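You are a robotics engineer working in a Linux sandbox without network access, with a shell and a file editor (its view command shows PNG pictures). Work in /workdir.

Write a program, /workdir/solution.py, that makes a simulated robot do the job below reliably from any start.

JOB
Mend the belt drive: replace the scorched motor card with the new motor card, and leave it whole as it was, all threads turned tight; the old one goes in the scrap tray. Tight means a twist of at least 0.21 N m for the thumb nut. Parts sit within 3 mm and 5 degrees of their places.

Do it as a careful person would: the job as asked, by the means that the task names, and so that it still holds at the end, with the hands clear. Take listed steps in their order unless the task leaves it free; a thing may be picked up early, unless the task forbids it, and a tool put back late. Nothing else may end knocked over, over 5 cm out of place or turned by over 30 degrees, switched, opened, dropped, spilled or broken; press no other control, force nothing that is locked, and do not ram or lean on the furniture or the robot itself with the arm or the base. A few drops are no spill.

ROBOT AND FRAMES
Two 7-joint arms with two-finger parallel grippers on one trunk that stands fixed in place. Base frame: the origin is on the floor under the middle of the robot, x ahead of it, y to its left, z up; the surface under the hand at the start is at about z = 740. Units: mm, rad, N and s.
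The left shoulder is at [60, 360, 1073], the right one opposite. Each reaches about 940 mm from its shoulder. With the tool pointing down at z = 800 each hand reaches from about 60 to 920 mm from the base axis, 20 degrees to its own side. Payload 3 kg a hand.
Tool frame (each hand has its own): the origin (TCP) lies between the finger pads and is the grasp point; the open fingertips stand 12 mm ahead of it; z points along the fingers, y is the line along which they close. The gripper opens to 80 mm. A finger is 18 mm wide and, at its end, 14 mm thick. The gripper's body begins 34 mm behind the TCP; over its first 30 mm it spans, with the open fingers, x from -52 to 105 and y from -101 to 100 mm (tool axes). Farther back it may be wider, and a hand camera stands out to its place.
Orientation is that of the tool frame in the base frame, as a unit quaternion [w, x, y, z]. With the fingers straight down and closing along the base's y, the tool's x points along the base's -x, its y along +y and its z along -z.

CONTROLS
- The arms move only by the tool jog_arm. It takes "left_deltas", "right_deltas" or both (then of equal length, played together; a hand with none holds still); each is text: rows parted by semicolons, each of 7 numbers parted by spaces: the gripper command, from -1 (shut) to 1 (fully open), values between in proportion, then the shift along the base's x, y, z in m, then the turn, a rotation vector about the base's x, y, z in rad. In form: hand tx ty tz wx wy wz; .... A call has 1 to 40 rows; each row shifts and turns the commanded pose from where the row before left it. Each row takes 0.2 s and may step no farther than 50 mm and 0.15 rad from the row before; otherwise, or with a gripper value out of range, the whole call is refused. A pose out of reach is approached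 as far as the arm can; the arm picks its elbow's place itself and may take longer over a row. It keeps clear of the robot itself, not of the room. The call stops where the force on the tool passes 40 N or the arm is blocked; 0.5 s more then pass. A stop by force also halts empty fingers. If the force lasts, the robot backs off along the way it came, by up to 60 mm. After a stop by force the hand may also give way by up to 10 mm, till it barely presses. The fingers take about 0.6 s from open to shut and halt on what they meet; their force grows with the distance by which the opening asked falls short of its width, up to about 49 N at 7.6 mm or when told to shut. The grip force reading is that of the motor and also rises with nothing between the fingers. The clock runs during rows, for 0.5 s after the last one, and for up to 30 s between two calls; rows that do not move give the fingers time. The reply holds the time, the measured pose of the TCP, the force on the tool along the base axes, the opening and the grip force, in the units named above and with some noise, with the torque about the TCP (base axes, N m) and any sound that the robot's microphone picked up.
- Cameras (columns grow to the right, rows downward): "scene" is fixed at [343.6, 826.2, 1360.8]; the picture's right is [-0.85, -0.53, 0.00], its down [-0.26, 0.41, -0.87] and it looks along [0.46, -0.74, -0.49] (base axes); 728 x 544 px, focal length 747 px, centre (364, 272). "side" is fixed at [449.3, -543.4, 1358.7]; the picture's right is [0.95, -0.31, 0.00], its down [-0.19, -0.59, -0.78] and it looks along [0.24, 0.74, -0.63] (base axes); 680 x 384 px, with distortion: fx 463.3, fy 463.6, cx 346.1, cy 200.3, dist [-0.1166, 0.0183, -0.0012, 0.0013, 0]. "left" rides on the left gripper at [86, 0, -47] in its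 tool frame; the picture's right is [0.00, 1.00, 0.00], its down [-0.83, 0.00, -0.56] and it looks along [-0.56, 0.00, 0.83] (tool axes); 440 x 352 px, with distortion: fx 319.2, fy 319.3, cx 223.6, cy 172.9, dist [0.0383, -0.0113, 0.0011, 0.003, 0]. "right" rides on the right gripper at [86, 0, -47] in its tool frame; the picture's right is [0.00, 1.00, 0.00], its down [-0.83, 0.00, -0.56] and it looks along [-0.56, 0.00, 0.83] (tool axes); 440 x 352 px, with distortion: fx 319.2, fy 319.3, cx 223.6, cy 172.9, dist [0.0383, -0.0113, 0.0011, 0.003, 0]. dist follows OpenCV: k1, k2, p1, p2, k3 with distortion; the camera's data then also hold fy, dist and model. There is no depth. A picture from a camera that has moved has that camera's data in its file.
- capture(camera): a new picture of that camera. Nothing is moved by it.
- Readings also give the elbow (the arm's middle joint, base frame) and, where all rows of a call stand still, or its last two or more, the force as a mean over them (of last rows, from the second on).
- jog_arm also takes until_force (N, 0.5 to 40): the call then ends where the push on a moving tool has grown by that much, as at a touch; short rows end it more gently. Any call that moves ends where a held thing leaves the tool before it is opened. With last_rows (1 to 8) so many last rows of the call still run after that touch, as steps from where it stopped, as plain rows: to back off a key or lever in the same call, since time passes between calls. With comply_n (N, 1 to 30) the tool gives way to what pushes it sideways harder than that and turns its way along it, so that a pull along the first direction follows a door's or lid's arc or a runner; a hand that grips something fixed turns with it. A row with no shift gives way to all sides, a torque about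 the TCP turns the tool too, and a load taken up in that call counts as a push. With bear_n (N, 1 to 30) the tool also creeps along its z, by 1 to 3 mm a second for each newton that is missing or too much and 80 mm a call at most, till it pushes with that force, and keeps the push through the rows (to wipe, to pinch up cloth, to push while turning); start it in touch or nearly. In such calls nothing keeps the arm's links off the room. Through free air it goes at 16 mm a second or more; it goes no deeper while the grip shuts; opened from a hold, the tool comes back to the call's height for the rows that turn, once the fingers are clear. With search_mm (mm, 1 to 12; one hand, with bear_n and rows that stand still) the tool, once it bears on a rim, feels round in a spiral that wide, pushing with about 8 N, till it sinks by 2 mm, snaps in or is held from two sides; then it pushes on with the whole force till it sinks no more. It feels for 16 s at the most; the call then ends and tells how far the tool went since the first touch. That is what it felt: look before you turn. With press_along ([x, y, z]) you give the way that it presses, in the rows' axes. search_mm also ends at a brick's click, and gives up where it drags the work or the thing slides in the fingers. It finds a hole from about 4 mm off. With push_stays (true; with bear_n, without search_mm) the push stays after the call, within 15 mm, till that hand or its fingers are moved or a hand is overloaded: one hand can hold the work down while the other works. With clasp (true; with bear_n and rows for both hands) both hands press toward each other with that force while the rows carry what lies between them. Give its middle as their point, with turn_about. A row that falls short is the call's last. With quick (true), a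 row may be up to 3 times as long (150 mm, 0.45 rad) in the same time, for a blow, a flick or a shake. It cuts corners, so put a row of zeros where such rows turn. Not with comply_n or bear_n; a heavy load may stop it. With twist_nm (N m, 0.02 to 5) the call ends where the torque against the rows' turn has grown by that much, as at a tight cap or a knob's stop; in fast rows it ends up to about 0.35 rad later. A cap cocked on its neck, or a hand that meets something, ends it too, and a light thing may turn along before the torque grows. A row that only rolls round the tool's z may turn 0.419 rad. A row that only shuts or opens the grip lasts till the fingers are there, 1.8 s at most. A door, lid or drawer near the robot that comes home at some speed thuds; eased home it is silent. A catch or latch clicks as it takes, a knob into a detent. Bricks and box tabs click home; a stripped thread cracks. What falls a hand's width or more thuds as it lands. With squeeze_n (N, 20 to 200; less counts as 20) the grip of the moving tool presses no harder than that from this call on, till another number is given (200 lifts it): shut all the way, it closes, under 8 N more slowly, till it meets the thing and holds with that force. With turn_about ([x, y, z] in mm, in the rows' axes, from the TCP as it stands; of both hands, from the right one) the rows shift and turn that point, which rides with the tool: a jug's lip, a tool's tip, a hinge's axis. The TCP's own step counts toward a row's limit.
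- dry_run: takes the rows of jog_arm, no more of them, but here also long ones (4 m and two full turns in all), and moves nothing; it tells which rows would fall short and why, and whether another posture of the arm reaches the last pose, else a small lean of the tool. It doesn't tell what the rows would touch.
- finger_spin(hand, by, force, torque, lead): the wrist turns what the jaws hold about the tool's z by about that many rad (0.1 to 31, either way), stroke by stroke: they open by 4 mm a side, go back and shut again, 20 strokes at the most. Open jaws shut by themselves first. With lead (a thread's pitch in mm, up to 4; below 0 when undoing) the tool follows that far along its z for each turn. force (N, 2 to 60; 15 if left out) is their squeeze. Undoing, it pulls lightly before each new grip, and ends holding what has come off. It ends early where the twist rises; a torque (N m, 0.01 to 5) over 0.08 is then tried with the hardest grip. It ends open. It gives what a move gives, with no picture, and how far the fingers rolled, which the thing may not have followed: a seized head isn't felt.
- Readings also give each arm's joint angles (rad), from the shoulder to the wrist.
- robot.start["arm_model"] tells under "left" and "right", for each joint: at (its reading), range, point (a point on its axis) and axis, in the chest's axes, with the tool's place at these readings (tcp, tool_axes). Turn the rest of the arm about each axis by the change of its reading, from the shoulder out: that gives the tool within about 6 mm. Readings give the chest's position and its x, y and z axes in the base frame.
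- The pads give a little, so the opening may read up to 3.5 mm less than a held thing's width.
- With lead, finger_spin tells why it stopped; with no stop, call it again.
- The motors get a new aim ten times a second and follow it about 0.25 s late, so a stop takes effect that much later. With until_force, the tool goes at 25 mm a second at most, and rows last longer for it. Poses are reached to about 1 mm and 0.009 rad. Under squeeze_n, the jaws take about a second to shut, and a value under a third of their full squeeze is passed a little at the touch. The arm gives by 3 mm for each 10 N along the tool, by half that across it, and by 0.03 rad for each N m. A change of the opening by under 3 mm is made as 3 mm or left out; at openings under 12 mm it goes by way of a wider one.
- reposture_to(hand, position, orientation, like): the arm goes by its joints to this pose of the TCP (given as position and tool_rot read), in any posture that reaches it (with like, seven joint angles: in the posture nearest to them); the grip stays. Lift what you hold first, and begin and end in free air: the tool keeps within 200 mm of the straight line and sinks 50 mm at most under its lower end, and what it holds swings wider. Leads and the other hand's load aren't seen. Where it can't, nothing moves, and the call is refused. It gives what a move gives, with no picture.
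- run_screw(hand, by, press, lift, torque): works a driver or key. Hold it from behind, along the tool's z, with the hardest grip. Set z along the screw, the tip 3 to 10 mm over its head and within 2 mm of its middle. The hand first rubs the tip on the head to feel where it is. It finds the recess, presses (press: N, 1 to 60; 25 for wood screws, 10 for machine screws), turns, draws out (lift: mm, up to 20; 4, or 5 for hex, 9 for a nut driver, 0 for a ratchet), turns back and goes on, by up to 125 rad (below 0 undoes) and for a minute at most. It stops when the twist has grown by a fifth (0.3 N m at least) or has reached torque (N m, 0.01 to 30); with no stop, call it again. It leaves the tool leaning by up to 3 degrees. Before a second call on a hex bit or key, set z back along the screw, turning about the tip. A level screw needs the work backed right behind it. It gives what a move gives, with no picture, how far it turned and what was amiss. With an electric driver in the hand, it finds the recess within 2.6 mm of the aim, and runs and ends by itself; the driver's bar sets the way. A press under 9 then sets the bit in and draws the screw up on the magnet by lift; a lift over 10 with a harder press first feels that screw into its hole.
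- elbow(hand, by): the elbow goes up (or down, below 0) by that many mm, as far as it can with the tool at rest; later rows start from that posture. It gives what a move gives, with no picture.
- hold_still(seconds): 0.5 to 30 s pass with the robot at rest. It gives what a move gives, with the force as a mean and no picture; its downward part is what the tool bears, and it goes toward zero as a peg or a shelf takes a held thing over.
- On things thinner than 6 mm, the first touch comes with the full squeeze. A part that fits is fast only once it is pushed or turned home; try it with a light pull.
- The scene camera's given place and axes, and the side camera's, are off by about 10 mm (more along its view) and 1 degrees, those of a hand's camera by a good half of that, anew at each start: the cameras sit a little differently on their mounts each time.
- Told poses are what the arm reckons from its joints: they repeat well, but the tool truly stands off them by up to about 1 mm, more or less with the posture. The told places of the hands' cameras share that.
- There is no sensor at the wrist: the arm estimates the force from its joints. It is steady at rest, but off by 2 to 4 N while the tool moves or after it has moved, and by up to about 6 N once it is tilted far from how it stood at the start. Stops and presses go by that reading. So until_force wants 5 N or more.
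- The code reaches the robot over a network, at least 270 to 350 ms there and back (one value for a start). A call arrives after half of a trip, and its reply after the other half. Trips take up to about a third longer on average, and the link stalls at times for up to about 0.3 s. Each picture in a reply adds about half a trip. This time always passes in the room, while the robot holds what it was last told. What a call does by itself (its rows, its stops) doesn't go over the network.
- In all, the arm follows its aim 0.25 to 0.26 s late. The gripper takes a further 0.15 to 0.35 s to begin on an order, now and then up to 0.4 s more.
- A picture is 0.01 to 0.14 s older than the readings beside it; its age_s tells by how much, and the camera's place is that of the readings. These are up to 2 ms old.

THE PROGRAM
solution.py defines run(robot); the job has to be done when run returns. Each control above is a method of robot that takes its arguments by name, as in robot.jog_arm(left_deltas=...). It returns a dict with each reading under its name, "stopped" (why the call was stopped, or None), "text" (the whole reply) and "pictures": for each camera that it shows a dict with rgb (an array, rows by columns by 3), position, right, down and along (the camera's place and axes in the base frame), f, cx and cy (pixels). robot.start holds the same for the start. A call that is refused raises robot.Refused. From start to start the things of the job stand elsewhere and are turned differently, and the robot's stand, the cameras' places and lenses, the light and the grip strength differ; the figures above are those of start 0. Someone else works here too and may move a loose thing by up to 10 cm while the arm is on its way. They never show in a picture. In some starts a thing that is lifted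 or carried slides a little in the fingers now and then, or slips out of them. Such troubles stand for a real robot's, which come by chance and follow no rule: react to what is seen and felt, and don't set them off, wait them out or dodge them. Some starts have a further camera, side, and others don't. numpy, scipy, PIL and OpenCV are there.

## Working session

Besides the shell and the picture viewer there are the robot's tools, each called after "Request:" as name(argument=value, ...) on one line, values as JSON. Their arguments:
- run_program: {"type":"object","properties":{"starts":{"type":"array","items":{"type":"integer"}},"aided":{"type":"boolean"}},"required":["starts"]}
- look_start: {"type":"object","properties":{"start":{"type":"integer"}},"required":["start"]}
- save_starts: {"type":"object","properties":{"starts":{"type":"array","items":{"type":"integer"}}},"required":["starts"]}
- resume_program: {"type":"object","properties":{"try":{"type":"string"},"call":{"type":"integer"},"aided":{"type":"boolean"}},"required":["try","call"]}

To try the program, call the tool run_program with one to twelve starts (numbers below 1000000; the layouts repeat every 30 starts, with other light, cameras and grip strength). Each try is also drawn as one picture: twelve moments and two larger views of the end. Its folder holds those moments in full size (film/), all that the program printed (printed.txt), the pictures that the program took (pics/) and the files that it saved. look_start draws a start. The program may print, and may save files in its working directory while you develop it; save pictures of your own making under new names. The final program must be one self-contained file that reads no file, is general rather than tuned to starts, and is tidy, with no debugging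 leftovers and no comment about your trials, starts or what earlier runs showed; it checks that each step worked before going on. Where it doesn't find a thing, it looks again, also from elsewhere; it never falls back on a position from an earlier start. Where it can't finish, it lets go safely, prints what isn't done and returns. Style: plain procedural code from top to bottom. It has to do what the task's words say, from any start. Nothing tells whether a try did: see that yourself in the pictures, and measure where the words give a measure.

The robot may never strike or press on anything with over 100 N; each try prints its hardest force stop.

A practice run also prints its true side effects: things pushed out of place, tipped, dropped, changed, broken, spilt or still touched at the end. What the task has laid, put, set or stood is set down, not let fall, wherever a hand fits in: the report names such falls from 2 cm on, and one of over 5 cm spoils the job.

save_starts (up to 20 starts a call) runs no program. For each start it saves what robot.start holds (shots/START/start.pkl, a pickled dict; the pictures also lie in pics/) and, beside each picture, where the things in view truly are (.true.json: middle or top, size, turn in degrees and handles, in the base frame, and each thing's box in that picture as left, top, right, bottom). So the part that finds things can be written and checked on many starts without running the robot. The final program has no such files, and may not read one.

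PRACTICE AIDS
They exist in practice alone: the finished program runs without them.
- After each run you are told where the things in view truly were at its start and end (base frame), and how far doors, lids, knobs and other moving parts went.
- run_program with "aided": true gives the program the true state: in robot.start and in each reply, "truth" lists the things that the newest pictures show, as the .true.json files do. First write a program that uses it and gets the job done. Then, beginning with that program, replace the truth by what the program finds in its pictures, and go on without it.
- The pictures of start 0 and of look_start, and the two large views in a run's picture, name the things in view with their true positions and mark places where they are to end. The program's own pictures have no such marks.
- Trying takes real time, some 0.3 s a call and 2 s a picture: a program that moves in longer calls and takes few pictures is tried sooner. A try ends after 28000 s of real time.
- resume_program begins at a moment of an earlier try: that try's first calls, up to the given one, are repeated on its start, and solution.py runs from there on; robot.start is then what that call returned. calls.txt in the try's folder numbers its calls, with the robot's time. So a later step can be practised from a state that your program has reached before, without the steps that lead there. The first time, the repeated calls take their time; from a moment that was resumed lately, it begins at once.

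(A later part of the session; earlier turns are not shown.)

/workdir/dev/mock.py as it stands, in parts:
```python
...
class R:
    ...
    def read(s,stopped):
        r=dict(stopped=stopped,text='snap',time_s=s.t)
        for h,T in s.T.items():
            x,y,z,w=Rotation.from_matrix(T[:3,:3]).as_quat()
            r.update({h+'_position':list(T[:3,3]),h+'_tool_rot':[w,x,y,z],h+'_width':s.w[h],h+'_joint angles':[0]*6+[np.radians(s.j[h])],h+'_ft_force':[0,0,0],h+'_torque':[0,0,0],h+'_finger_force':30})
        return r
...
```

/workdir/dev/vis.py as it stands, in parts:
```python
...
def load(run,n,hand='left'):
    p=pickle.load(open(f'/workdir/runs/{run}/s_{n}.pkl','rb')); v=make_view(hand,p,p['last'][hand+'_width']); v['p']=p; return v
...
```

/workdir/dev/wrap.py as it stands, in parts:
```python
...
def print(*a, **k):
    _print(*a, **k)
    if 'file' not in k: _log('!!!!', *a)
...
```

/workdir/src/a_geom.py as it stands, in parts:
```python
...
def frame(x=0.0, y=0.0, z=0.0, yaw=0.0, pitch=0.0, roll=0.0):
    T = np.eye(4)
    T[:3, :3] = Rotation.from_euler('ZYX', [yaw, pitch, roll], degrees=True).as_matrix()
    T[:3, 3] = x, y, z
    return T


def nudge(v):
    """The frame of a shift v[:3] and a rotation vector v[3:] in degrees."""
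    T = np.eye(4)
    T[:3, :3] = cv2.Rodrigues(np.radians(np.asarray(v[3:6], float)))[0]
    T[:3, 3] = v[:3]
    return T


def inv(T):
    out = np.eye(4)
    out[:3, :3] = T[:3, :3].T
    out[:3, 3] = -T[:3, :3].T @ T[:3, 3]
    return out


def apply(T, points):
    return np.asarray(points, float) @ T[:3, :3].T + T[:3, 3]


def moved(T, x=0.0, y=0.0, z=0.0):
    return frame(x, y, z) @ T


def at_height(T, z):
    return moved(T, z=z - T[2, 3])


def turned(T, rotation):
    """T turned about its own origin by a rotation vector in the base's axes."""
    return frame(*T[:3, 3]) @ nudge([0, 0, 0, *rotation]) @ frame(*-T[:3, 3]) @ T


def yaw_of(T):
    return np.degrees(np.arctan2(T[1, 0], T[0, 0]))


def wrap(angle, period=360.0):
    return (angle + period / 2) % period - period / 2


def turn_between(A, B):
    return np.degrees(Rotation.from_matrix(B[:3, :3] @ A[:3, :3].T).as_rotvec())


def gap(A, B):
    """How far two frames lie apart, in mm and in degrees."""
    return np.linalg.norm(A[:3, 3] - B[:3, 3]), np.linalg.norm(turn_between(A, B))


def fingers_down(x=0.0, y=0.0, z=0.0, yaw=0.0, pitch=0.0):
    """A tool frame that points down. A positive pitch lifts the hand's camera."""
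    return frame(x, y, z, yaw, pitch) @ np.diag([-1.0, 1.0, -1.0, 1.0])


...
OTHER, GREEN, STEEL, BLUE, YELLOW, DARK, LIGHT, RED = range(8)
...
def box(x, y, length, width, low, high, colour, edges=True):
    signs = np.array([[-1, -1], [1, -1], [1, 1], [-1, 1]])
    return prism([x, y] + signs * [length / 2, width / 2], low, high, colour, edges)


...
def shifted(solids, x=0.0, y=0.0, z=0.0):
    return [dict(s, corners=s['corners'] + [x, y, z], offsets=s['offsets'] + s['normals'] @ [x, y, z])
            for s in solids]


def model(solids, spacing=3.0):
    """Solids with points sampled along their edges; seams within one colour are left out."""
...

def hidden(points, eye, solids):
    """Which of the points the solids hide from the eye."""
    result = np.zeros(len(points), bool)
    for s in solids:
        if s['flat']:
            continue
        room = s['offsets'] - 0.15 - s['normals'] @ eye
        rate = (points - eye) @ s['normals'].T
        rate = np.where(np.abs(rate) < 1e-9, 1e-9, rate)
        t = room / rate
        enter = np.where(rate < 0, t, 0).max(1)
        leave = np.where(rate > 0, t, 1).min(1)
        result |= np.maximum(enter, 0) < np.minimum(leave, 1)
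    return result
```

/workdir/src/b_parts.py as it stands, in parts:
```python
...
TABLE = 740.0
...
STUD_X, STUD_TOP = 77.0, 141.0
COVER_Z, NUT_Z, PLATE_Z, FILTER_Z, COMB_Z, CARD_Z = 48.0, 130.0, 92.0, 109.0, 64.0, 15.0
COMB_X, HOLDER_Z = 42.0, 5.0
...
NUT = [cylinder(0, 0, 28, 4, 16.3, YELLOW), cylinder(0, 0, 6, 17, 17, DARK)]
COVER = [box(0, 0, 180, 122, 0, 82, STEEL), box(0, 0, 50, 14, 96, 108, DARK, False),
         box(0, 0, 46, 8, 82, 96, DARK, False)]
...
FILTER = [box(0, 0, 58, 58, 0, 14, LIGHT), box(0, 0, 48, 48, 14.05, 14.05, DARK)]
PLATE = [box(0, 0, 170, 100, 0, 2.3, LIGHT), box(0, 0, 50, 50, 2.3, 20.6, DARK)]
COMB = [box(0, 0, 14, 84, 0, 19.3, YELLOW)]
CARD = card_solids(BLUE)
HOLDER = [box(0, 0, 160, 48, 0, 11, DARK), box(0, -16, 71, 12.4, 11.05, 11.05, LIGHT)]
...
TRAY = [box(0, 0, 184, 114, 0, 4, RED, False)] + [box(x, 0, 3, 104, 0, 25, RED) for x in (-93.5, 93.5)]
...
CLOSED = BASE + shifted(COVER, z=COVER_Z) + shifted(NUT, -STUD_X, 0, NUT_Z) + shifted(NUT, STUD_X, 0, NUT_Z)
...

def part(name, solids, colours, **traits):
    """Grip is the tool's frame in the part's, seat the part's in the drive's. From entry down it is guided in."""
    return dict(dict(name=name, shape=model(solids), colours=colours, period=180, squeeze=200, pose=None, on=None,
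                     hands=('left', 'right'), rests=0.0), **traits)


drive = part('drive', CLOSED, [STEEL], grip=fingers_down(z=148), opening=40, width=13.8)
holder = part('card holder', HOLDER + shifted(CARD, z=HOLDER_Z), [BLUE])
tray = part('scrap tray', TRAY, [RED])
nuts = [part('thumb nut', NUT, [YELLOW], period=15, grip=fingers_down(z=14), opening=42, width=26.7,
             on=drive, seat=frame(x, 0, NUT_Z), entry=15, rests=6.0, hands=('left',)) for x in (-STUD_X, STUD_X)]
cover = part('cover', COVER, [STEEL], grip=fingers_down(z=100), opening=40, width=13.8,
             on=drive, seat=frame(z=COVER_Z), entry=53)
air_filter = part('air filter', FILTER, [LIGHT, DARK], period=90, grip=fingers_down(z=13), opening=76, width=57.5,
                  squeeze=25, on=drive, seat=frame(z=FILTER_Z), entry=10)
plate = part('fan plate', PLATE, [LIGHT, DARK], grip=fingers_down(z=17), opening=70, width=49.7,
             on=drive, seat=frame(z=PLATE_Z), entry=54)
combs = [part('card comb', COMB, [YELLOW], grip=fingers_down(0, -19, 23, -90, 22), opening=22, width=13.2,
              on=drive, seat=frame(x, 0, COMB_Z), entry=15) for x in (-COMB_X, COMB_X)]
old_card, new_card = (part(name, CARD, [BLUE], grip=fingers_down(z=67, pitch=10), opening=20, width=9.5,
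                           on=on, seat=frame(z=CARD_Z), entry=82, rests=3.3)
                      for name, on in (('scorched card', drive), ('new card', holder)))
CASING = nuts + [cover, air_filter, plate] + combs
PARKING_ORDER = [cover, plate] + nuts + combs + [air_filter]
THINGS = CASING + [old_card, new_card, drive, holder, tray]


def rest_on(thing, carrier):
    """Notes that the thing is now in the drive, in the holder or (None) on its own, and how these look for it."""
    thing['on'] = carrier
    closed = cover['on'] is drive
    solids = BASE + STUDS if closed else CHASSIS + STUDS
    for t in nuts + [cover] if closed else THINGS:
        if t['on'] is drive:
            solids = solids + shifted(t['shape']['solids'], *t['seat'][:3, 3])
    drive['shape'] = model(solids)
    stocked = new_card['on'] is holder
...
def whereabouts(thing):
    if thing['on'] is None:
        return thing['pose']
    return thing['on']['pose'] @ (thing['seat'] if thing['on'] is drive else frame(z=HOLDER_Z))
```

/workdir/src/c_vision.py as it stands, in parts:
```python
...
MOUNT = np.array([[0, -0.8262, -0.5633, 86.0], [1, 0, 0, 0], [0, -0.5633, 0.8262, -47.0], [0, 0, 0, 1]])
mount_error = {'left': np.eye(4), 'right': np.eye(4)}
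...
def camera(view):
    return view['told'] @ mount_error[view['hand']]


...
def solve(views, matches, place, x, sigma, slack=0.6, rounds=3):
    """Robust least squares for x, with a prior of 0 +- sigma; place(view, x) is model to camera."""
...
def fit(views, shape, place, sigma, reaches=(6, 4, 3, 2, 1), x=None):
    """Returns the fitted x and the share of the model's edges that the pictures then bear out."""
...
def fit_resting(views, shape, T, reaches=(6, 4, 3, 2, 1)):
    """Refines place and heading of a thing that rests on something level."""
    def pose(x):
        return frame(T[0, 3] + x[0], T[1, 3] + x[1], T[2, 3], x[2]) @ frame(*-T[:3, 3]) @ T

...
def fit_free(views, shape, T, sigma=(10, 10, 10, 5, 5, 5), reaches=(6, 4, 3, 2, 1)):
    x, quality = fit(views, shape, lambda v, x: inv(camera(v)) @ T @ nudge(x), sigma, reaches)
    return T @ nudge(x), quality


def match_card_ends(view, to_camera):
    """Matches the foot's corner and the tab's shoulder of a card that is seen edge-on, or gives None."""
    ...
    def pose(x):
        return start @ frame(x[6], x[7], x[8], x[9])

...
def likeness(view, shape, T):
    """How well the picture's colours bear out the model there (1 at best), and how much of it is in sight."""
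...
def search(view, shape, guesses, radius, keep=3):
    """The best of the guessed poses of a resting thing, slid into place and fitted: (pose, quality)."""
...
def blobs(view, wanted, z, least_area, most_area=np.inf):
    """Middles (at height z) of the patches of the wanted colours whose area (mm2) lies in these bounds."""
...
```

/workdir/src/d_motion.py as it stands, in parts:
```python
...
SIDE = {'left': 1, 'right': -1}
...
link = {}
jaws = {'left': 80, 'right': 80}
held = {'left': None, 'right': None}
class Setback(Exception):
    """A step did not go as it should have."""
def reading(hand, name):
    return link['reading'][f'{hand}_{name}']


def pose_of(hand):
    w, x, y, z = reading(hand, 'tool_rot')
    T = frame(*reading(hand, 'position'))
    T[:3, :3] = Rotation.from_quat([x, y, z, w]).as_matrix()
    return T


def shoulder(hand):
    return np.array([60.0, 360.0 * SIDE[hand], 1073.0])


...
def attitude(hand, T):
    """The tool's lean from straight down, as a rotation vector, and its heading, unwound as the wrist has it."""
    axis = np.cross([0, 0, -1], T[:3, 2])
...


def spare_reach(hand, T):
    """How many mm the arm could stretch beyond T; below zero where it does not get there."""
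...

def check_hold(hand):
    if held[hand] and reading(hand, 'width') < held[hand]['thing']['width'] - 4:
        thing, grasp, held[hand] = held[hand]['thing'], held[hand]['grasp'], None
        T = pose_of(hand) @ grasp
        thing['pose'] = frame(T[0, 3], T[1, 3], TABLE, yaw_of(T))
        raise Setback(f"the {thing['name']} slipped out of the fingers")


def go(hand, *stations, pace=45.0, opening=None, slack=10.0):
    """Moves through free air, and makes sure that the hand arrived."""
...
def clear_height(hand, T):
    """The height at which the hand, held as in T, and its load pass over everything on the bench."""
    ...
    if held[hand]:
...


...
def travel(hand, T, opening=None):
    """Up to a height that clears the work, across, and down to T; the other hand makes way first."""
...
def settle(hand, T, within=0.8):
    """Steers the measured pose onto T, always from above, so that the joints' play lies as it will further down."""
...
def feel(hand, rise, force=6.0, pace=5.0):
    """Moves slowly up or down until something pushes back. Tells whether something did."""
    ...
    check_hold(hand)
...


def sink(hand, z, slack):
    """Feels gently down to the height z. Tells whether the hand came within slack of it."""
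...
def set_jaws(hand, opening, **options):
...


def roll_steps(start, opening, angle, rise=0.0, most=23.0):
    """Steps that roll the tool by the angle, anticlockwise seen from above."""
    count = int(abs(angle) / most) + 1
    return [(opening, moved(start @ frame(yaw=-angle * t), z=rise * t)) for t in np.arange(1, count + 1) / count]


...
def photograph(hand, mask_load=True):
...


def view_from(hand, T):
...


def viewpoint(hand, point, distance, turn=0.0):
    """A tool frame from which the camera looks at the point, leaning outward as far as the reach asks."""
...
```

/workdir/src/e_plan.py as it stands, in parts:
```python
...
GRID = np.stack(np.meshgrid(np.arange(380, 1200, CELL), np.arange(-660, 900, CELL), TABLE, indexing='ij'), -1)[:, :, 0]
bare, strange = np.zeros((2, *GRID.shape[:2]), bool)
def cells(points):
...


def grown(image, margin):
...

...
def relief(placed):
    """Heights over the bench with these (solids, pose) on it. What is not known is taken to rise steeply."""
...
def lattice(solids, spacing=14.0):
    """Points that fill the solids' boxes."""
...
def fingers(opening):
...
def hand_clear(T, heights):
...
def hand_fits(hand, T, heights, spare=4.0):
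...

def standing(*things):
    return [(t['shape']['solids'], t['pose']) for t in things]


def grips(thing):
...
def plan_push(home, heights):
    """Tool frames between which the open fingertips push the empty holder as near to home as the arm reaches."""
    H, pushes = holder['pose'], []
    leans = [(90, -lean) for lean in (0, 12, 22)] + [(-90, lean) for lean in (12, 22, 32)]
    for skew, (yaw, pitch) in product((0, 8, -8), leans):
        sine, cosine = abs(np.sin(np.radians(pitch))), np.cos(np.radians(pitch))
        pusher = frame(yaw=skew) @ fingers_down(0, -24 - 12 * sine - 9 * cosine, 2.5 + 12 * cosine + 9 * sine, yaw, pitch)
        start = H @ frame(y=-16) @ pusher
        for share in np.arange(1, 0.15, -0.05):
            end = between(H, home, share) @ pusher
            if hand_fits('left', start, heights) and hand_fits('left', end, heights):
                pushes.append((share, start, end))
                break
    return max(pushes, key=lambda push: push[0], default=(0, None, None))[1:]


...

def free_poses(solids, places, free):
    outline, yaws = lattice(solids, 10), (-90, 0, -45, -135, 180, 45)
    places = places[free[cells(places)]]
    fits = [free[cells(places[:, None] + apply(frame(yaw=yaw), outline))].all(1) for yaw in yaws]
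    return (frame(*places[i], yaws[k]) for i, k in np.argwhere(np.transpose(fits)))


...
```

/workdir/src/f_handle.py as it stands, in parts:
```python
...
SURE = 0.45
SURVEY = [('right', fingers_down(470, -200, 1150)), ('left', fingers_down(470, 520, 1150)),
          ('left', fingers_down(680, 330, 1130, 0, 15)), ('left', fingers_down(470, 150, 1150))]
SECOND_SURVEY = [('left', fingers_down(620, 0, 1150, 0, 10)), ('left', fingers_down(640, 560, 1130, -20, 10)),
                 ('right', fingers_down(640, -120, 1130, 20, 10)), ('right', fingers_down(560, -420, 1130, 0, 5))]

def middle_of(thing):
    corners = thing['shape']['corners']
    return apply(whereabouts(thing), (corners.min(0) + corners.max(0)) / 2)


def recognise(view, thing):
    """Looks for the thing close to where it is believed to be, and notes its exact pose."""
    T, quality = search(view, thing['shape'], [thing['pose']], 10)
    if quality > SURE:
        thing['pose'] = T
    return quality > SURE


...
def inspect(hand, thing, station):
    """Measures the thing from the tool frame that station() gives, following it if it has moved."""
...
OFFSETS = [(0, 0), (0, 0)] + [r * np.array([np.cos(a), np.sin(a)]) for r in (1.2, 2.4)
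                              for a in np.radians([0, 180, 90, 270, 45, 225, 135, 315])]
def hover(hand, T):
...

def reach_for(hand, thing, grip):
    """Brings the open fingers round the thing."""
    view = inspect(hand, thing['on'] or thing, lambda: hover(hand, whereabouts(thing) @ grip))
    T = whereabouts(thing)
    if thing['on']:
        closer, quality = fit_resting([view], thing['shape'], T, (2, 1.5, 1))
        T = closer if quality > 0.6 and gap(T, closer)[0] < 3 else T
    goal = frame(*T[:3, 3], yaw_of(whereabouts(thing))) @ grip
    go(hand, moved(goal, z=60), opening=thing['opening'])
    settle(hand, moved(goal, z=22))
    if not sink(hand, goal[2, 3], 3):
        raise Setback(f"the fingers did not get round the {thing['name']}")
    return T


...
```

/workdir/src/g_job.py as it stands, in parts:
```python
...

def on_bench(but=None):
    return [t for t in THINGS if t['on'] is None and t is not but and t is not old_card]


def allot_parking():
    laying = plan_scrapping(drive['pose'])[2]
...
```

View /workdir/start0/pics/000_side.png

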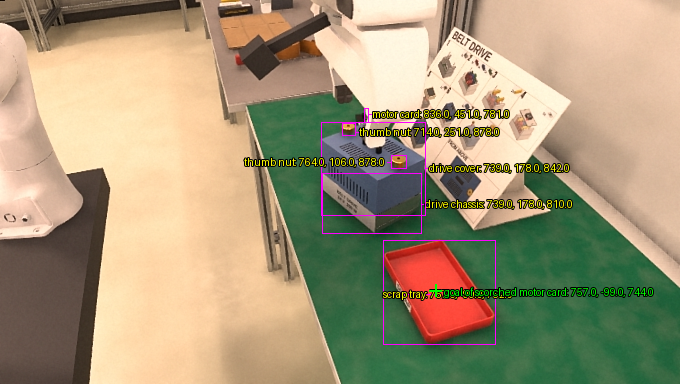

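```bash
cd /workdir; git mv src/g_job.py src/h_job.py 2>/dev/null || mv src/g_job.py src/h_job.py
grep -l 'a-g' dev/* 2>/dev/null | xargs sed -i 's/\[a-g\]/[a-h]/g'
python - <<'EOF'
import re
def sub(path, old, new, count=1):
    s = open(path).read()
    assert s.count(old) >= 1, (path, old)
    if count == 1: assert s.count(old) == 1, (path, old, s.count(old))
    open(path, 'w').write(s.replace(old, new))

# ---- parts
p = 'src/b_parts.py'
s = open(p).read()
a, b = s.index('def part('), s.index('CASING = ')
s = s[:a] + '''def part(name, solids, colours, **traits):
    """A thing of the job.

    Grip is the tool's frame in the part's, seat the part's frame in the drive's. From entry above its seat the part
    is guided in, and unpressed it rests that much above it. Smaller shifts in the fingers than blur cannot be seen.
    Once it has fallen, it may lie in any of its postures, and is taken by a handle: a point, an axis and a width.
    """
    return dict(dict(name=name, shape=model(solids), colours=colours, period=180, squeeze=200, pose=None, on=None,
                     hands=('left', 'right'), rests=0.0, blur=0.0, postures=[frame()], fallen=False), **traits)


X, Y, Z = np.eye(3)
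drive = part('drive', CLOSED, [STEEL], grip=fingers_down(z=148), opening=40, width=13.8)
holder = part('card holder', HOLDER + shifted(CARD, z=HOLDER_Z), [BLUE])
tray = part('scrap tray', TRAY, [RED])
nuts = [part('thumb nut', NUT, [YELLOW], period=15, grip=fingers_down(z=15), opening=42, width=26.7, blur=2.5,
             on=drive, seat=frame(x, 0, NUT_Z), entry=15, rests=6.0, hands=('left',),
             postures=[frame(), frame(roll=90), frame(roll=180)], handles=[(10 * Z, X, 26.7)])
        for x in (-STUD_X, STUD_X)]
cover = part('cover', COVER, [STEEL], grip=fingers_down(z=100), opening=40, width=13.8,
             on=drive, seat=frame(z=COVER_Z), entry=53, handles=[(102 * Z, Y, 13.8), (102 * Z, X, 49.7)])
air_filter = part('air filter', FILTER, [LIGHT, DARK], period=90, grip=fingers_down(z=13), opening=76, width=57.5,
                  squeeze=25, on=drive, seat=frame(z=FILTER_Z), entry=10,
                  postures=[frame(), frame(roll=90)], handles=[(7 * Z, X, 57.5)])
plate = part('fan plate', PLATE, [LIGHT, DARK], grip=fingers_down(z=17), opening=70, width=49.7,
             on=drive, seat=frame(z=PLATE_Z), entry=54, handles=[(13 * Z, Y, 49.7), (13 * Z, X, 49.7)])
combs = [part('card comb', COMB, [YELLOW], grip=fingers_down(0, -19, 23, -90, 22), opening=19, width=13.2,
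              on=drive, seat=frame(x, 0, COMB_Z), entry=15,
              postures=[frame(), frame(pitch=90), frame(roll=180), frame(roll=90)],
              handles=[(y * Y + 10 * Z, axis, width) for y in (0, 19, 36) for axis, width in ((X, 13.2), (Z, 18.8))])
         for x in (-COMB_X, COMB_X)]
old_card, new_card = (part(name, CARD, [BLUE], grip=fingers_down(z=67, pitch=10), opening=16, width=9.5, blur=2.5,
                           on=on, seat=frame(z=CARD_Z), entry=82, rests=5.7,
                           postures=[frame(), frame(roll=86)], handles=[(65 * Z, X, 31.5), (65 * Z, Y, 9.5)])
                      for name, on in (('scorched card', drive), ('new card', holder)))
''' + s[b:]
open(p, 'w').write(s)
EOF
cat dev/s3.py | head -30; python - <<'EOF'
import pickle
for n in (3,4,10,11,17,18):
    p=pickle.load(open(f'/workdir/runs/020_start0/p{n:03d}.pkl','rb'))
    print(n,p['hand'],[ {k:v for k,v in t.items() if k not in('box',)} for t in (p['truth'] or []) if 'nut' in t['name'] or 'comb' in t['name']])
EOF
```

```text
exec(open('/workdir/dev/s1.py').read())
Mc=model(CLOSED); Mh=model(HOLDER+shifted(CARD,z=5)); Mt=model(TRAY)
def tr(s):
    T={}
    for f in glob.glob(f'/workdir/shots/{s%30}/pics/*.true.json'):
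        for t in json.load(open(f))['things']: T[t['name']]=t
    return T
def err(T,t,per=180):
    c=t.get('centre',t.get('top')); return '%5.1f %5.1f %5.1f'%(T[0,3]-c[0],T[1,3]-c[1],wrap(yaw_of(T)-t['yaw'],per)) if T is not None else 'None'
def seek(views,M,cols,z,area,per=180):
    best=None,-1
    for v in views:
        for p in blobs(v,cols,z,area)[:2]:
            T,q=search(v,M,[frame(p[0],p[1],TABLE,a) for a in range(-180,-180+per,15)],40)
            if q>best[1]: best=T,q
    return best
if sys.argv[0].endswith('s3.py'):
  for s in (31,32,33,34,35,37,38,41,42,51,52,59):
    run=f'013_start{s}'; t=tr(s)
    for h in SIDE: mount_error[h]=np.eye(4); calibrated[h]=False
    V=[lp(run,n) for n in (1,2,3,4)]
    t0=time.time()
    D,q=seek(V,Mc,[STEEL],840,9000); t1=time.time()
    H,qh=seek(V,Mh,[BLUE],780,1500)
    Y,qt=seek(V,Mt,[RED],752,6000)
    print(s,'drive',err(D,t['drive chassis']),'%.2f'%q,'| holder',err(H,t['motor card']),'%.2f'%qh,'| tray',err(Y,t['scrap']),'%.2f'%qt,'%.1fs'%(t1-t0))
    C=[lp(run,n) for n in (5,6,7)]
    Ps=[]
    for v in C:
        P,q=search(v,Mc,[D],30); P,q2=fit_free([v],Mc,P); Ps.append(P); print('   %.2f %.2f'%(q,q2),end='')
3 right [{'name': 'card comb', 'centre': [847.0, -388.0, 749.0], 'size': [14.0, 84.0, 19.0], 'yaw': -146.0, 'tilt': 180, 'foot_top_z': [740.0, 759.0]}, {'name': 'thumb nut', 'centre': [583.0, -108.0, 748.0], 'size': [28.0, 28.0, 17.0], 'yaw': 44.0, 'tilt': 0, 'foot_top_z': [740.0, 757.0]}, {'name': 'thumb nut', 'centre': [778.0, 108.0, 748.0], 'size': [28.0, 28.0, 17.0], 'yaw': -136.0, 'tilt': 0, 'foot_top_z': [740.0, 757.0]}]
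4 right [{'name': 'card comb', 'centre': [847.0, -388.0, 749.0], 'size': [14.0, 84.0, 19.0], 'yaw': -146.0, 'tilt': 180, 'foot_top_z': [740.0, 759.0]}, {'name': 'thumb nut', 'centre': [583.0, -108.0, 748.0], 'size': [28.0, 28.0, 17.0], 'yaw': 44.0, 'tilt': 0, 'foot_top_z': [740.0, 757.0]}, {'name': 'thumb nut', 'centre': [778.0, 108.0, 748.0], 'size': [28.0, 28.0, 17.0], 'yaw': -136.0, 'tilt': 0, 'foot_top_z': [740.0, 757.0]}]
10 right [{'name': 'card comb', 'centre': [608.0, -204.0, 749.0], 'size': [14.0, 84.0, 19.0], 'yaw': -90.0, 'tilt': 0, 'foot_top_z': [740.0, 759.0]}, {'name': 'card comb', 'centre': [847.0, -388.0, 749.0], 'size': [14.0, 84.0, 19.0], 'yaw': -146.0, 'tilt': 180, 'foot_top_z': [740.0, 759.0]}, {'name': 'thumb nut', 'centre': [741.0, -311.0, 748.0], 'size': [28.0, 28.0, 17.0], 'yaw': -27.0, 'tilt': 180, 'foot_top_z': [740.0, 757.0]}, {'name': 'thumb nut', 'centre': [778.0, 108.0, 748.0], 'size': [28.0, 28.0, 17.0], 'yaw': -136.0, 'tilt': 0, 'foot_top_z': [740.0, 757.0]}]
11 right [{'name': 'card comb', 'centre': [608.0, -204.0, 749.0], 'size': [14.0, 84.0, 19.0], 'yaw': -90.0, 'tilt': 0, 'foot_top_z': [740.0, 759.0]}, {'name': 'card comb', 'centre': [847.0, -388.0, 749.0], 'size': [14.0, 84.0, 19.0], 'yaw': -146.0, 'tilt': 180, 'foot_top_z': [740.0, 759.0]}, {'name': 'thumb nut', 'centre': [741.0, -311.0, 748.0], 'size': [28.0, 28.0, 17.0], 'yaw': -27.0, 'tilt': 180, 'foot_top_z': [740.0, 757.0]}, {'name': 'thumb nut', 'centre': [778.0, 108.0, 748.0], 'size': [28.0, 28.0, 17.0], 'yaw': -136.0, 'tilt': 0, 'foot_top_z': [740.0, 757.0]}]
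17 right [{'name': 'card comb', 'centre': [608.0, -204.0, 749.0], 'size': [14.0, 84.0, 19.0], 'yaw': -90.0, 'tilt': 0, 'foot_top_z': [740.0, 759.0]}, {'name': 'card comb', 'centre': [847.0, -388.0, 749.0], 'size': [14.0, 84.0, 19.0], 'yaw': -146.0, 'tilt': 180, 'foot_top_z': [740.0, 759.0]}, {'name': 'thumb nut', 'centre': [741.0, -311.0, 748.0], 'size': [28.0, 28.0, 17.0], 'yaw': -27.0, 'tilt': 180, 'foot_top_z': [740.0, 757.0]}, {'name': 'thumb nut', 'centre': [643.0, -237.0, 748.0], 'size': [28.0, 28.0, 17.0], 'yaw': 160.0, 'tilt': 180, 'foot_top_z': [740.0, 757.0]}]
18 right [{'name': 'card comb', 'centre': [608.0, -204.0, 749.0], 'size': [14.0, 84.0, 19.0], 'yaw': -90.0, 'tilt': 0, 'foot_top_z': [740.0, 759.0]}, {'name': 'card comb', 'centre': [847.0, -388.0, 749.0], 'size': [14.0, 84.0, 19.0], 'yaw': -146.0, 'tilt': 180, 'foot_top_z': [740.0, 759.0]}, {'name': 'thumb nut', 'centre': [741.0, -311.0, 748.0], 'size': [28.0, 28.0, 17.0], 'yaw': -27.0, 'tilt': 180, 'foot_top_z': [740.0, 757.0]}, {'name': 'thumb nut', 'centre': [643.0, -237.0, 748.0], 'size': [28.0, 28.0, 17.0], 'yaw': 160.0, 'tilt': 180, 'foot_top_z': [740.0, 757.0]}]
```

```bash
cd /workdir; cat > /tmp/ed.py <<'EOF'
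def sub(path, old, new):
    s = open(path).read()
    assert s.count(old) == 1, (path, old, s.count(old))
    open(path, 'w').write(s.replace(old, new))
def between(path, a, b, new):
    s = open(path).read()
    i = s.index(a); j = s.index(b, i) if b else len(s)
    open(path, 'w').write(s[:i] + new + s[j:])
EOF
python - <<'EOF'
exec(open('/tmp/ed.py').read())
# ---------------- geometry
p='src/a_geom.py'
sub(p,'''def hidden(points, eye, solids):''','''def centre_of(shape, T):
    return apply(T, (shape['corners'].min(0) + shape['corners'].max(0)) / 2)


def lowest(shape, T):
    return apply(T, shape['corners'])[:, 2].min()


def laid_at(shape, T, x, y, z):
    """The shape, turned as in T, with its centre over x, y and its lowest point at the height z."""
    return moved(T, *([x, y] - centre_of(shape, T)[:2]), z - lowest(shape, T))


def hidden(points, eye, solids):''')
sub(p,'''def wrap(angle''','''def tilt_of(T):
    return np.degrees(np.arccos(np.clip(T[2, 2], -1, 1)))


def wrap(angle''')

# ---------------- motion
p='src/d_motion.py'
between(p,'def check_hold(','def go(','''def hand_over(hand):
    """Notes that the hand no longer holds its load, which is now on the bench below it. Returns the load."""
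    hold, held[hand] = held[hand], None
    thing, T = hold['thing'], pose_of(hand) @ hold['grasp']
    thing['pose'] = laid_at(thing['shape'], frame(yaw=yaw_of(T)), *centre_of(thing['shape'], T)[:2], TABLE)
    return thing


def check_hold(hand):
    if held[hand] and reading(hand, 'width') < held[hand]['width'] - 4:
        thing = hand_over(hand)
        thing['fallen'] = True
        raise Setback(f"the {thing['name']} slipped out of the fingers")


''')
sub(p,'''def roll_steps(start, opening, angle, rise=0.0, most=23.0):''','''def roll_steps(start, opening, angle, most=23.0):''')
sub(p,'''    return [(opening, moved(start @ frame(yaw=-angle * t), z=rise * t)) for t in np.arange(1, count + 1) / count]''',
'''    return [(opening, start @ frame(yaw=-angle * t)) for t in np.arange(1, count + 1) / count]''')

# ---------------- plans
p='src/e_plan.py'
sub(p,'''    leans = [(90, -lean) for lean in (0, 12, 22)] + [(-90, lean) for lean in (12, 22, 32)]''',
'''    leans = [(90, -lean) for lean in (0, 12, 20)] + [(-90, lean) for lean in (12, 20)]''')
sub(p,'''def standing(*things):''','''def on_bench(but=None):
    return [t for t in THINGS if t['on'] is None and t is not but and t is not old_card]


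def standing(*things):''')
sub(p,'''def free_poses(solids, places, free):
    outline, yaws = lattice(solids, 10), (-90, 0, -45, -135, 180, 45)
    places = places[free[cells(places)]]
''','''def free_poses(solids, places, free, yaws=(-90, 0, -45, -135, 180, 45)):
    outline, places = lattice(solids, 10), places[free[cells(places)]]
''')

# ---------------- handling
p='src/f_handle.py'
between(p,'def middle_of(','def recognise(','''def middle_of(thing):
    return centre_of(thing['shape'], whereabouts(thing))


''')
between(p,'def reach_for(',None,'''def descend(hand, thing, goal, opening):
    """From above, brings the open fingers round the thing."""
    go(hand, moved(goal, z=60), opening=opening)
    settle(hand, moved(goal, z=22))
    if not sink(hand, goal[2, 3], 3):
        thing.setdefault('barred', []).append(goal)
        raise Setback(f"the fingers did not get round the {thing['name']}")
    if thing['on'] is None and likeness(photograph(hand), thing['shape'], thing['pose'])[0] < 0.1:
        raise Setback(f"the {thing['name']} is no longer between the fingers")


def reach_for(hand, thing, grip):
    """Measures the thing from close above and brings the open fingers round it. Returns its pose."""
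    if thing['on'] or thing is drive:
        view = inspect(hand, thing['on'] or thing, lambda: hover(hand, whereabouts(thing) @ grip))
    else:
        view = view_from(hand, hover(hand, thing['pose'] @ grip))
        if not recognise(view, thing):
            raise Setback(f"the {thing['name']} is no longer in its place")
    T = whereabouts(thing)
    if thing['on']:
        closer, quality = fit_resting([view], thing['shape'], T, (2, 1.5, 1))
        T = frame(*closer[:3, 3], yaw_of(T)) if quality > 0.6 and gap(T, closer)[0] < 3 else T
    descend(hand, thing, T @ grip, thing['opening'])
    return T


def grasp(hand, thing, grip, T, width):
    """Shuts the fingers on the thing that stands at T."""
    opening = jaws[hand]
    if abs(set_jaws(hand, 0, squeeze_n=thing['squeeze']) - width) > 3:
        set_jaws(hand, opening)
        raise Setback(f"the fingers missed the {thing['name']}")
    off = inv(pose_of(hand)) @ T @ grip
    slide = np.array([off[0, 3], 0, off[2, 3], 0, turn_between(np.eye(4), off)[1], 0])
    held[hand] = dict(thing=thing, grip=grip, width=width, slide=slide, grasp=nudge(slide) @ inv(grip))


def measure_grasp(hand):
    """Sees whether the load has slid in the fingers."""
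    hold = held[hand]
    thing, slide = hold['thing'], hold['slide']
    if thing['fallen']:
        return
    view = photograph(hand, mask_load=False)

    def place(view, x):
        return inv(MOUNT @ mount_error[hand]) @ nudge(x) @ inv(hold['grip'])

    if thing['shape']['solids'] is CARD:
        match = match_card_ends(view, place(view, np.zeros(6)))
        if match:
            slide = solve([view], [match], place, slide, np.array([1, 0.01, 10, 0.01, 1, 0.01]))
    else:
        doubt, best = (4, 0.8, 4, 0.5, 1 if thing['name'] == 'thumb nut' else 4, 1), SURE - 0.05
        down = np.r_[-pose_of(hand)[2, :3], 0, 0, 0]
        for sunk, reaches in [(0, (2, 1.5, 1))] + [(sunk, (5, 4, 3, 2, 1)) for sunk in (0, 6, 12)]:
            x, quality = fit([view], thing['shape'], place, doubt, reaches, hold['slide'] + sunk * down)
            if quality > best + 0.05:
                slide, best = x, quality
    if np.abs(slide - hold['slide']).max() > thing['blur']:
        hold.update(slide=slide, grasp=nudge(slide) @ inv(hold['grip']))


def lift(hand, guided):
    """Lifts the load clear, feeling its way over the first stretch."""
    thing = held[hand]['thing']
    carrier = thing['on']
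    rest_on(thing, None)
    if feel(hand, guided, 22):
        rest_on(thing, carrier)
        let_go(hand)
        raise Setback(f"the {thing['name']} does not come away")
    go(hand, at_height(pose_of(hand), clear_height(hand, pose_of(hand))), pace=20)


def pick(hand, thing, grip):
    """Lifts the thing clear. If it slides in the fingers meanwhile, it is put back for a better grip."""
    T, carrier = reach_for(hand, thing, grip), thing['on']
    grasp(hand, thing, grip, T, thing['width'])
    lift(hand, thing['entry'] if carrier else 10)
    measure_grasp(hand)
    if held[hand]['slide'][2] > 6 and carrier is not drive:
        put(hand, T, carrier)
        raise Setback(f"the {thing['name']} slid in the fingers")


def lower(hand, target, carrier):
    """Lowers the load onto the target. In a carrier it feels round for its way in where it is caught too high."""
    hold = held[hand]
    thing, goal = hold['thing'], target @ inv(hold['grasp'])
    entry, rests = (thing['entry'], thing['rests']) if carrier is drive else (25, 0)
    travel(hand, at_height(goal, clear_height(hand, goal)))
    for offset in OFFSETS:
        measure_grasp(hand)
        goal = target @ frame(*offset) @ inv(hold['grasp'])
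        settle(hand, moved(goal, z=entry), 0.45 if carrier else 3)
        down = sink(hand, goal[2, 3] + rests - 2, 4.5)
        if carrier is None:
            thing['fallen'] |= not down
            return
        if down and (link['reading']['stopped'] or feel(hand, -5, pace=0.8)):
            return
        go(hand, moved(goal, z=entry), pace=10)
        if down:
            break
    raise Setback(f"the {thing['name']} does not come to rest in its place")


def put(hand, target, carrier=None):
    lower(hand, target, carrier)
    rest_on(held[hand]['thing'], carrier)
    let_go(hand)


def let_go(hand):
    """Opens the fingers where they are and lifts them clear."""
    set_jaws(hand, max(held[hand]['thing']['opening'], held[hand]['width'] + 5), squeeze_n=200)
    hand_over(hand)
    go(hand, moved(pose_of(hand), z=40), pace=15)


''')
EOF
cat > src/g_rescue.py <<'EOF'
# ---------------------------------------------------------------- parts that have been moved or have fallen

LEANS = (0, 15, -15, 30, -27, 42)
TILTS = [frame(roll=roll, pitch=pitch) for roll, pitch in ((22, 0), (0, 22), (45, 0), (0, 45))]
ON_EDGE = [frame(roll=90), frame(roll=-90)]


def overlaps_twin(thing, T):
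    """Whether the part, at T, would lie inside another one of its colours."""
    for twin in CASING + [old_card, new_card]:
        if twin is not thing and twin['colours'] == thing['colours'] and not twin['fallen']:
            point = apply(inv(whereabouts(twin)), centre_of(thing['shape'], T))
            if any((s['normals'] @ point < s['offsets'] + 4).all() for s in twin['shape']['solids']):
                return True
    return False


def confirm(views, view, shape, T):
    """Tests a pose found in one view against the others, on the bench and along the line of sight: (quality, pose)."""
    def alike(T):
        return np.array([max(likeness(v, shape, T)[0], 0) for v in views])

    ray = camera(view)[:3, 3] - centre_of(shape, T)
    raised = max((moved(T, *ray * rise / ray[2]) for rise in range(-36, 37, 6)), key=lambda S: alike(S).sum())
    seeing = [v for v, score in zip(views, alike(raised)) if score > 0.2]
    if len(seeing) < min(2, len(views)):
        return 0.0, T
    fits = [(*fit_free(seeing, shape, raised, (10, 10, 10, 15, 15, 15)), 0.0)]
    if lowest(shape, T) < TABLE + 1 and lowest(shape, raised) < TABLE + 13:
        fits.append((*fit_resting(seeing, shape, T), 0.06))
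    return max(((np.sqrt(edges * np.sort(alike(S))[-len(seeing):].mean()) + bonus, S) for S, edges, bonus in fits
                if lowest(shape, S) > TABLE - 2.5), key=lambda scored: scored[0], default=(0.0, T))


def locate(views, thing, postures, levels):
    """Looks for the part in these postures and near these heights over the bench: (quality, pose)."""
    shape, found = thing['shape'], [(0.0, thing['pose'])]
    size = np.sort(np.ptp(shape['corners'], axis=0))
    for view, level in product(views, levels):
        patches = blobs(view, thing['colours'], TABLE + level + size[0] / 2, 0.3 * size[0] * size[1], 2 * size @ size)
        places = [(point, 30) for point in patches[:5]] + [(middle_of(thing), 110)] * (len(views) > 1)
        for (point, radius), posture in product(places, postures):
            yaws = range(0, thing['period'] if tilt_of(posture) % 180 == 0 else 360, 15)
            guesses = [laid_at(shape, frame(yaw=yaw) @ posture, *point[:2], TABLE + level) for yaw in yaws]
            T, quality = search(view, shape, guesses, radius, keep=1)
            if quality > 0.3:
                found.append(confirm(views, view, shape, T))
        found = [(quality, T) for quality, T in found if not quality or not overlaps_twin(thing, T)]
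        if max(quality for quality, _ in found) > 0.85:
            break
    return max(found, key=lambda scored: scored[0])


def nearer_hand(thing):
    usual = thing.get('parking', ['left'])[0]
    return min(SIDE, key=lambda hand: np.linalg.norm(middle_of(thing) - shoulder(hand)) - 150 * (hand == usual))


def look_round(thing):
    """Looks for the part from three sides round where it was last. Notes how it lies, and if it is in its seat."""
    hand = nearer_hand(thing)
    views = [view_from(hand, viewpoint(hand, middle_of(thing), 320, turn * SIDE[hand])) for turn in (0, 70, -70)]
    quality, T = locate(views, thing, thing['postures'], (0, 60, 120))
    if quality < 0.7:
        quality, T = max((quality, T), locate(views, thing, TILTS, (0, 60, 120)), key=lambda scored: scored[0])
    if quality < SURE:
        return False
    turn = yaw_of(thing['pose']) - yaw_of(T)
    thing.update(pose=T @ frame(yaw=turn - wrap(turn, thing['period'])), fallen=False)
    for carrier in [drive, holder] if thing is new_card else [drive]:
        off = inv(whereabouts(dict(thing, on=carrier))) @ thing['pose']
        if np.hypot(*off[:2, 3]) < 3 and abs(off[2, 3] - thing['rests'] / 2) < 3 + thing['rests'] / 2 and tilt_of(off) < 5:
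            if abs(wrap(yaw_of(off), thing['period'])) < 8:
                rest_on(thing, carrier)
    return True


def find_part(thing):
    """Makes sure of where a loose part is, if need be by searching the whole bench."""
    hand = nearer_hand(thing)
    if not thing['fallen'] and recognise(view_from(hand, viewpoint(hand, middle_of(thing), 270)), thing):
        return
    if look_round(thing):
        return
    for eye, station in SECOND_SURVEY + SURVEY:
        quality, T = locate([view_from(eye, station)], thing, thing['postures'], [0])
        if quality > SURE:
            thing['pose'] = laid_at(thing['shape'], frame(yaw=yaw_of(thing['pose'])), *T[:2, 3], TABLE)
            if look_round(thing):
                return
    raise Setback(f"the {thing['name']} is not to be seen")


def surroundings(thing):
    """The heights round the part: as they are, for the fingers, and widened, for the hand."""
    heights = relief(standing(*on_bench(thing)))
    return heights, grown(heights, 8)


def fingers_caught(T, opening, heights):
    """How many points of the open fingers would meet something on their way down to T."""
    pair = [box(0, side * (opening / 2 + 7), 18, 14, -30, 12, DARK) for side in (-1, 1)]
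    points = apply(T, lattice(pair, 6))
    return (points[:, 2] - TABLE < heights[cells(points)]).sum()


def untried(thing, T):
    return all(gap(T, barred)[0] > 8 or gap(T, barred)[1] > 20 for barred in thing.get('barred', []))


def plan_grip(thing, T, room):
    """A hand and a grip that suit the part as it stands at T and also suit its seat, or None."""
    if tilt_of(T) > 2 or T[2, 3] > TABLE + 2 or 'parking' not in thing:
        return None
    for hand, grip in [thing['parking'][:2], *product(thing['hands'], grips(thing))]:
        if (spare_reach(hand, drive['pose'] @ thing['seat'] @ grip) > 5 and hand_fits(hand, T @ grip, room[1], 8)
                and not fingers_caught(T @ grip, thing['opening'], room[0]) and untried(thing, T @ grip)):
            return hand, grip
    return None


def pinches(thing, T, room):
    """Ways to take the part, lying at T, by a handle: hand, grip, width and the turn about its own axis in use."""
    found, floor = [], lowest(thing['shape'], T) + 2
    for yaw, (point, axis, width), sign in product(range(0, 360, thing['period']), thing['handles'], (1, -1)):
        S = T @ frame(yaw=yaw)
        point, across = apply(S, point), sign * S[:3, :3] @ axis
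        if abs(across[2]) > 0.6:
            continue
        heading, roll = np.degrees([np.arctan2(-across[0], across[1]), np.arcsin(across[2])])
        for lean in LEANS:
            P = frame(yaw=heading, roll=roll) @ fingers_down(pitch=lean)
            P = moved(P, *point[:2], max(point[2] - 8, floor) - apply(P, fingers(width)['corners'])[:, 2].min())
            hands = [hand for hand in SIDE if spare_reach(hand, P) > 8]
            if hands and hand_clear(P, room[1]) and untried(thing, P):
                cost = fingers_caught(P, width + 10, room[0]) + abs(lean) / 50 + gap(P, T)[0] / 100
                found += [(cost, hand, inv(T) @ P, width, yaw) for hand in hands]
    return [pinch[1:] for pinch in sorted(found, key=lambda pinch: pinch[0])]


def vacancies(thing):
    """Free spots on the bench, the nearest to the part's own place first; those allotted to others are left out."""
    reserved = [(t['shape']['solids'], t['parking'][2]) for t in CASING
                if t['on'] and t is not thing and new_card['on'] is not drive]
    free = (grown(~bare, 12) == 0) & (grown(relief(standing(*on_bench(thing)) + reserved), 12) == 0)
    own = [thing['parking'][2]] if 'parking' in thing else []
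    places = GRID[::5, ::5].reshape(-1, 3)
    places = places[np.argsort(np.linalg.norm(places - (own + [thing['pose']])[0][:3, 3], axis=1))]
    length, width, height = np.ptp(thing['shape']['corners'], axis=0)
    floor = [box(0, 0, length + 16, max(width, height) + 16, 0, 1, OTHER)]
    return own + list(free_poses(floor, places, free, range(-180, 180, 45)))[::3][:600]


def layings(hand, shape, grip, T, spots, room, drop=0):
    """The poses, turned as T about the upright, in which the hand can lay its load down on these spots."""
    if not hand_clear(laid_at(shape, T, 0, 0, TABLE + drop) @ grip, np.zeros(bare.shape)):
        return
    for spot in spots:
        target = laid_at(shape, spot @ T, *spot[:2, 3], spot[2, 3] + drop)
        if hand_fits(hand, target @ grip, room[1], 12):
            yield target


def rescues(thing, T, postures, spots, room):
    """Ways to bring the part from T into one of the postures: hand, grip, width and the pose in which it is let go.

    Where the hand cannot lean far enough, a low part is let go a little short of its posture and tips into it.
    """
    shape, choices = thing['shape'], pinches(thing, T, room)
    for (short, drop), posture in product(((0, 0), (10, 0), (18, 0), (12, 9), (20, 9)), postures):
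        if short and np.ptp(apply(posture, shape['corners'])[:, 2]) > 30:
            continue
        for hand, grip, width, yaw in choices:
            S = posture @ frame(yaw=-yaw) if tilt_of(posture) else posture
            lean = attitude(hand, S @ grip)[0]
            angle = np.linalg.norm(lean)
            if short <= angle < 66 + short and abs((S @ grip)[2, 1]) < 0.3:
                S = turned(S, -lean * short / max(angle, 1))
                for target in islice(layings(hand, shape, grip, S, spots, room, drop), 12):
                    yield hand, grip, width, target, turned(target, -attitude(hand, target @ grip)[0] * 0)


EOF
echo ok
```

```text
ok
```

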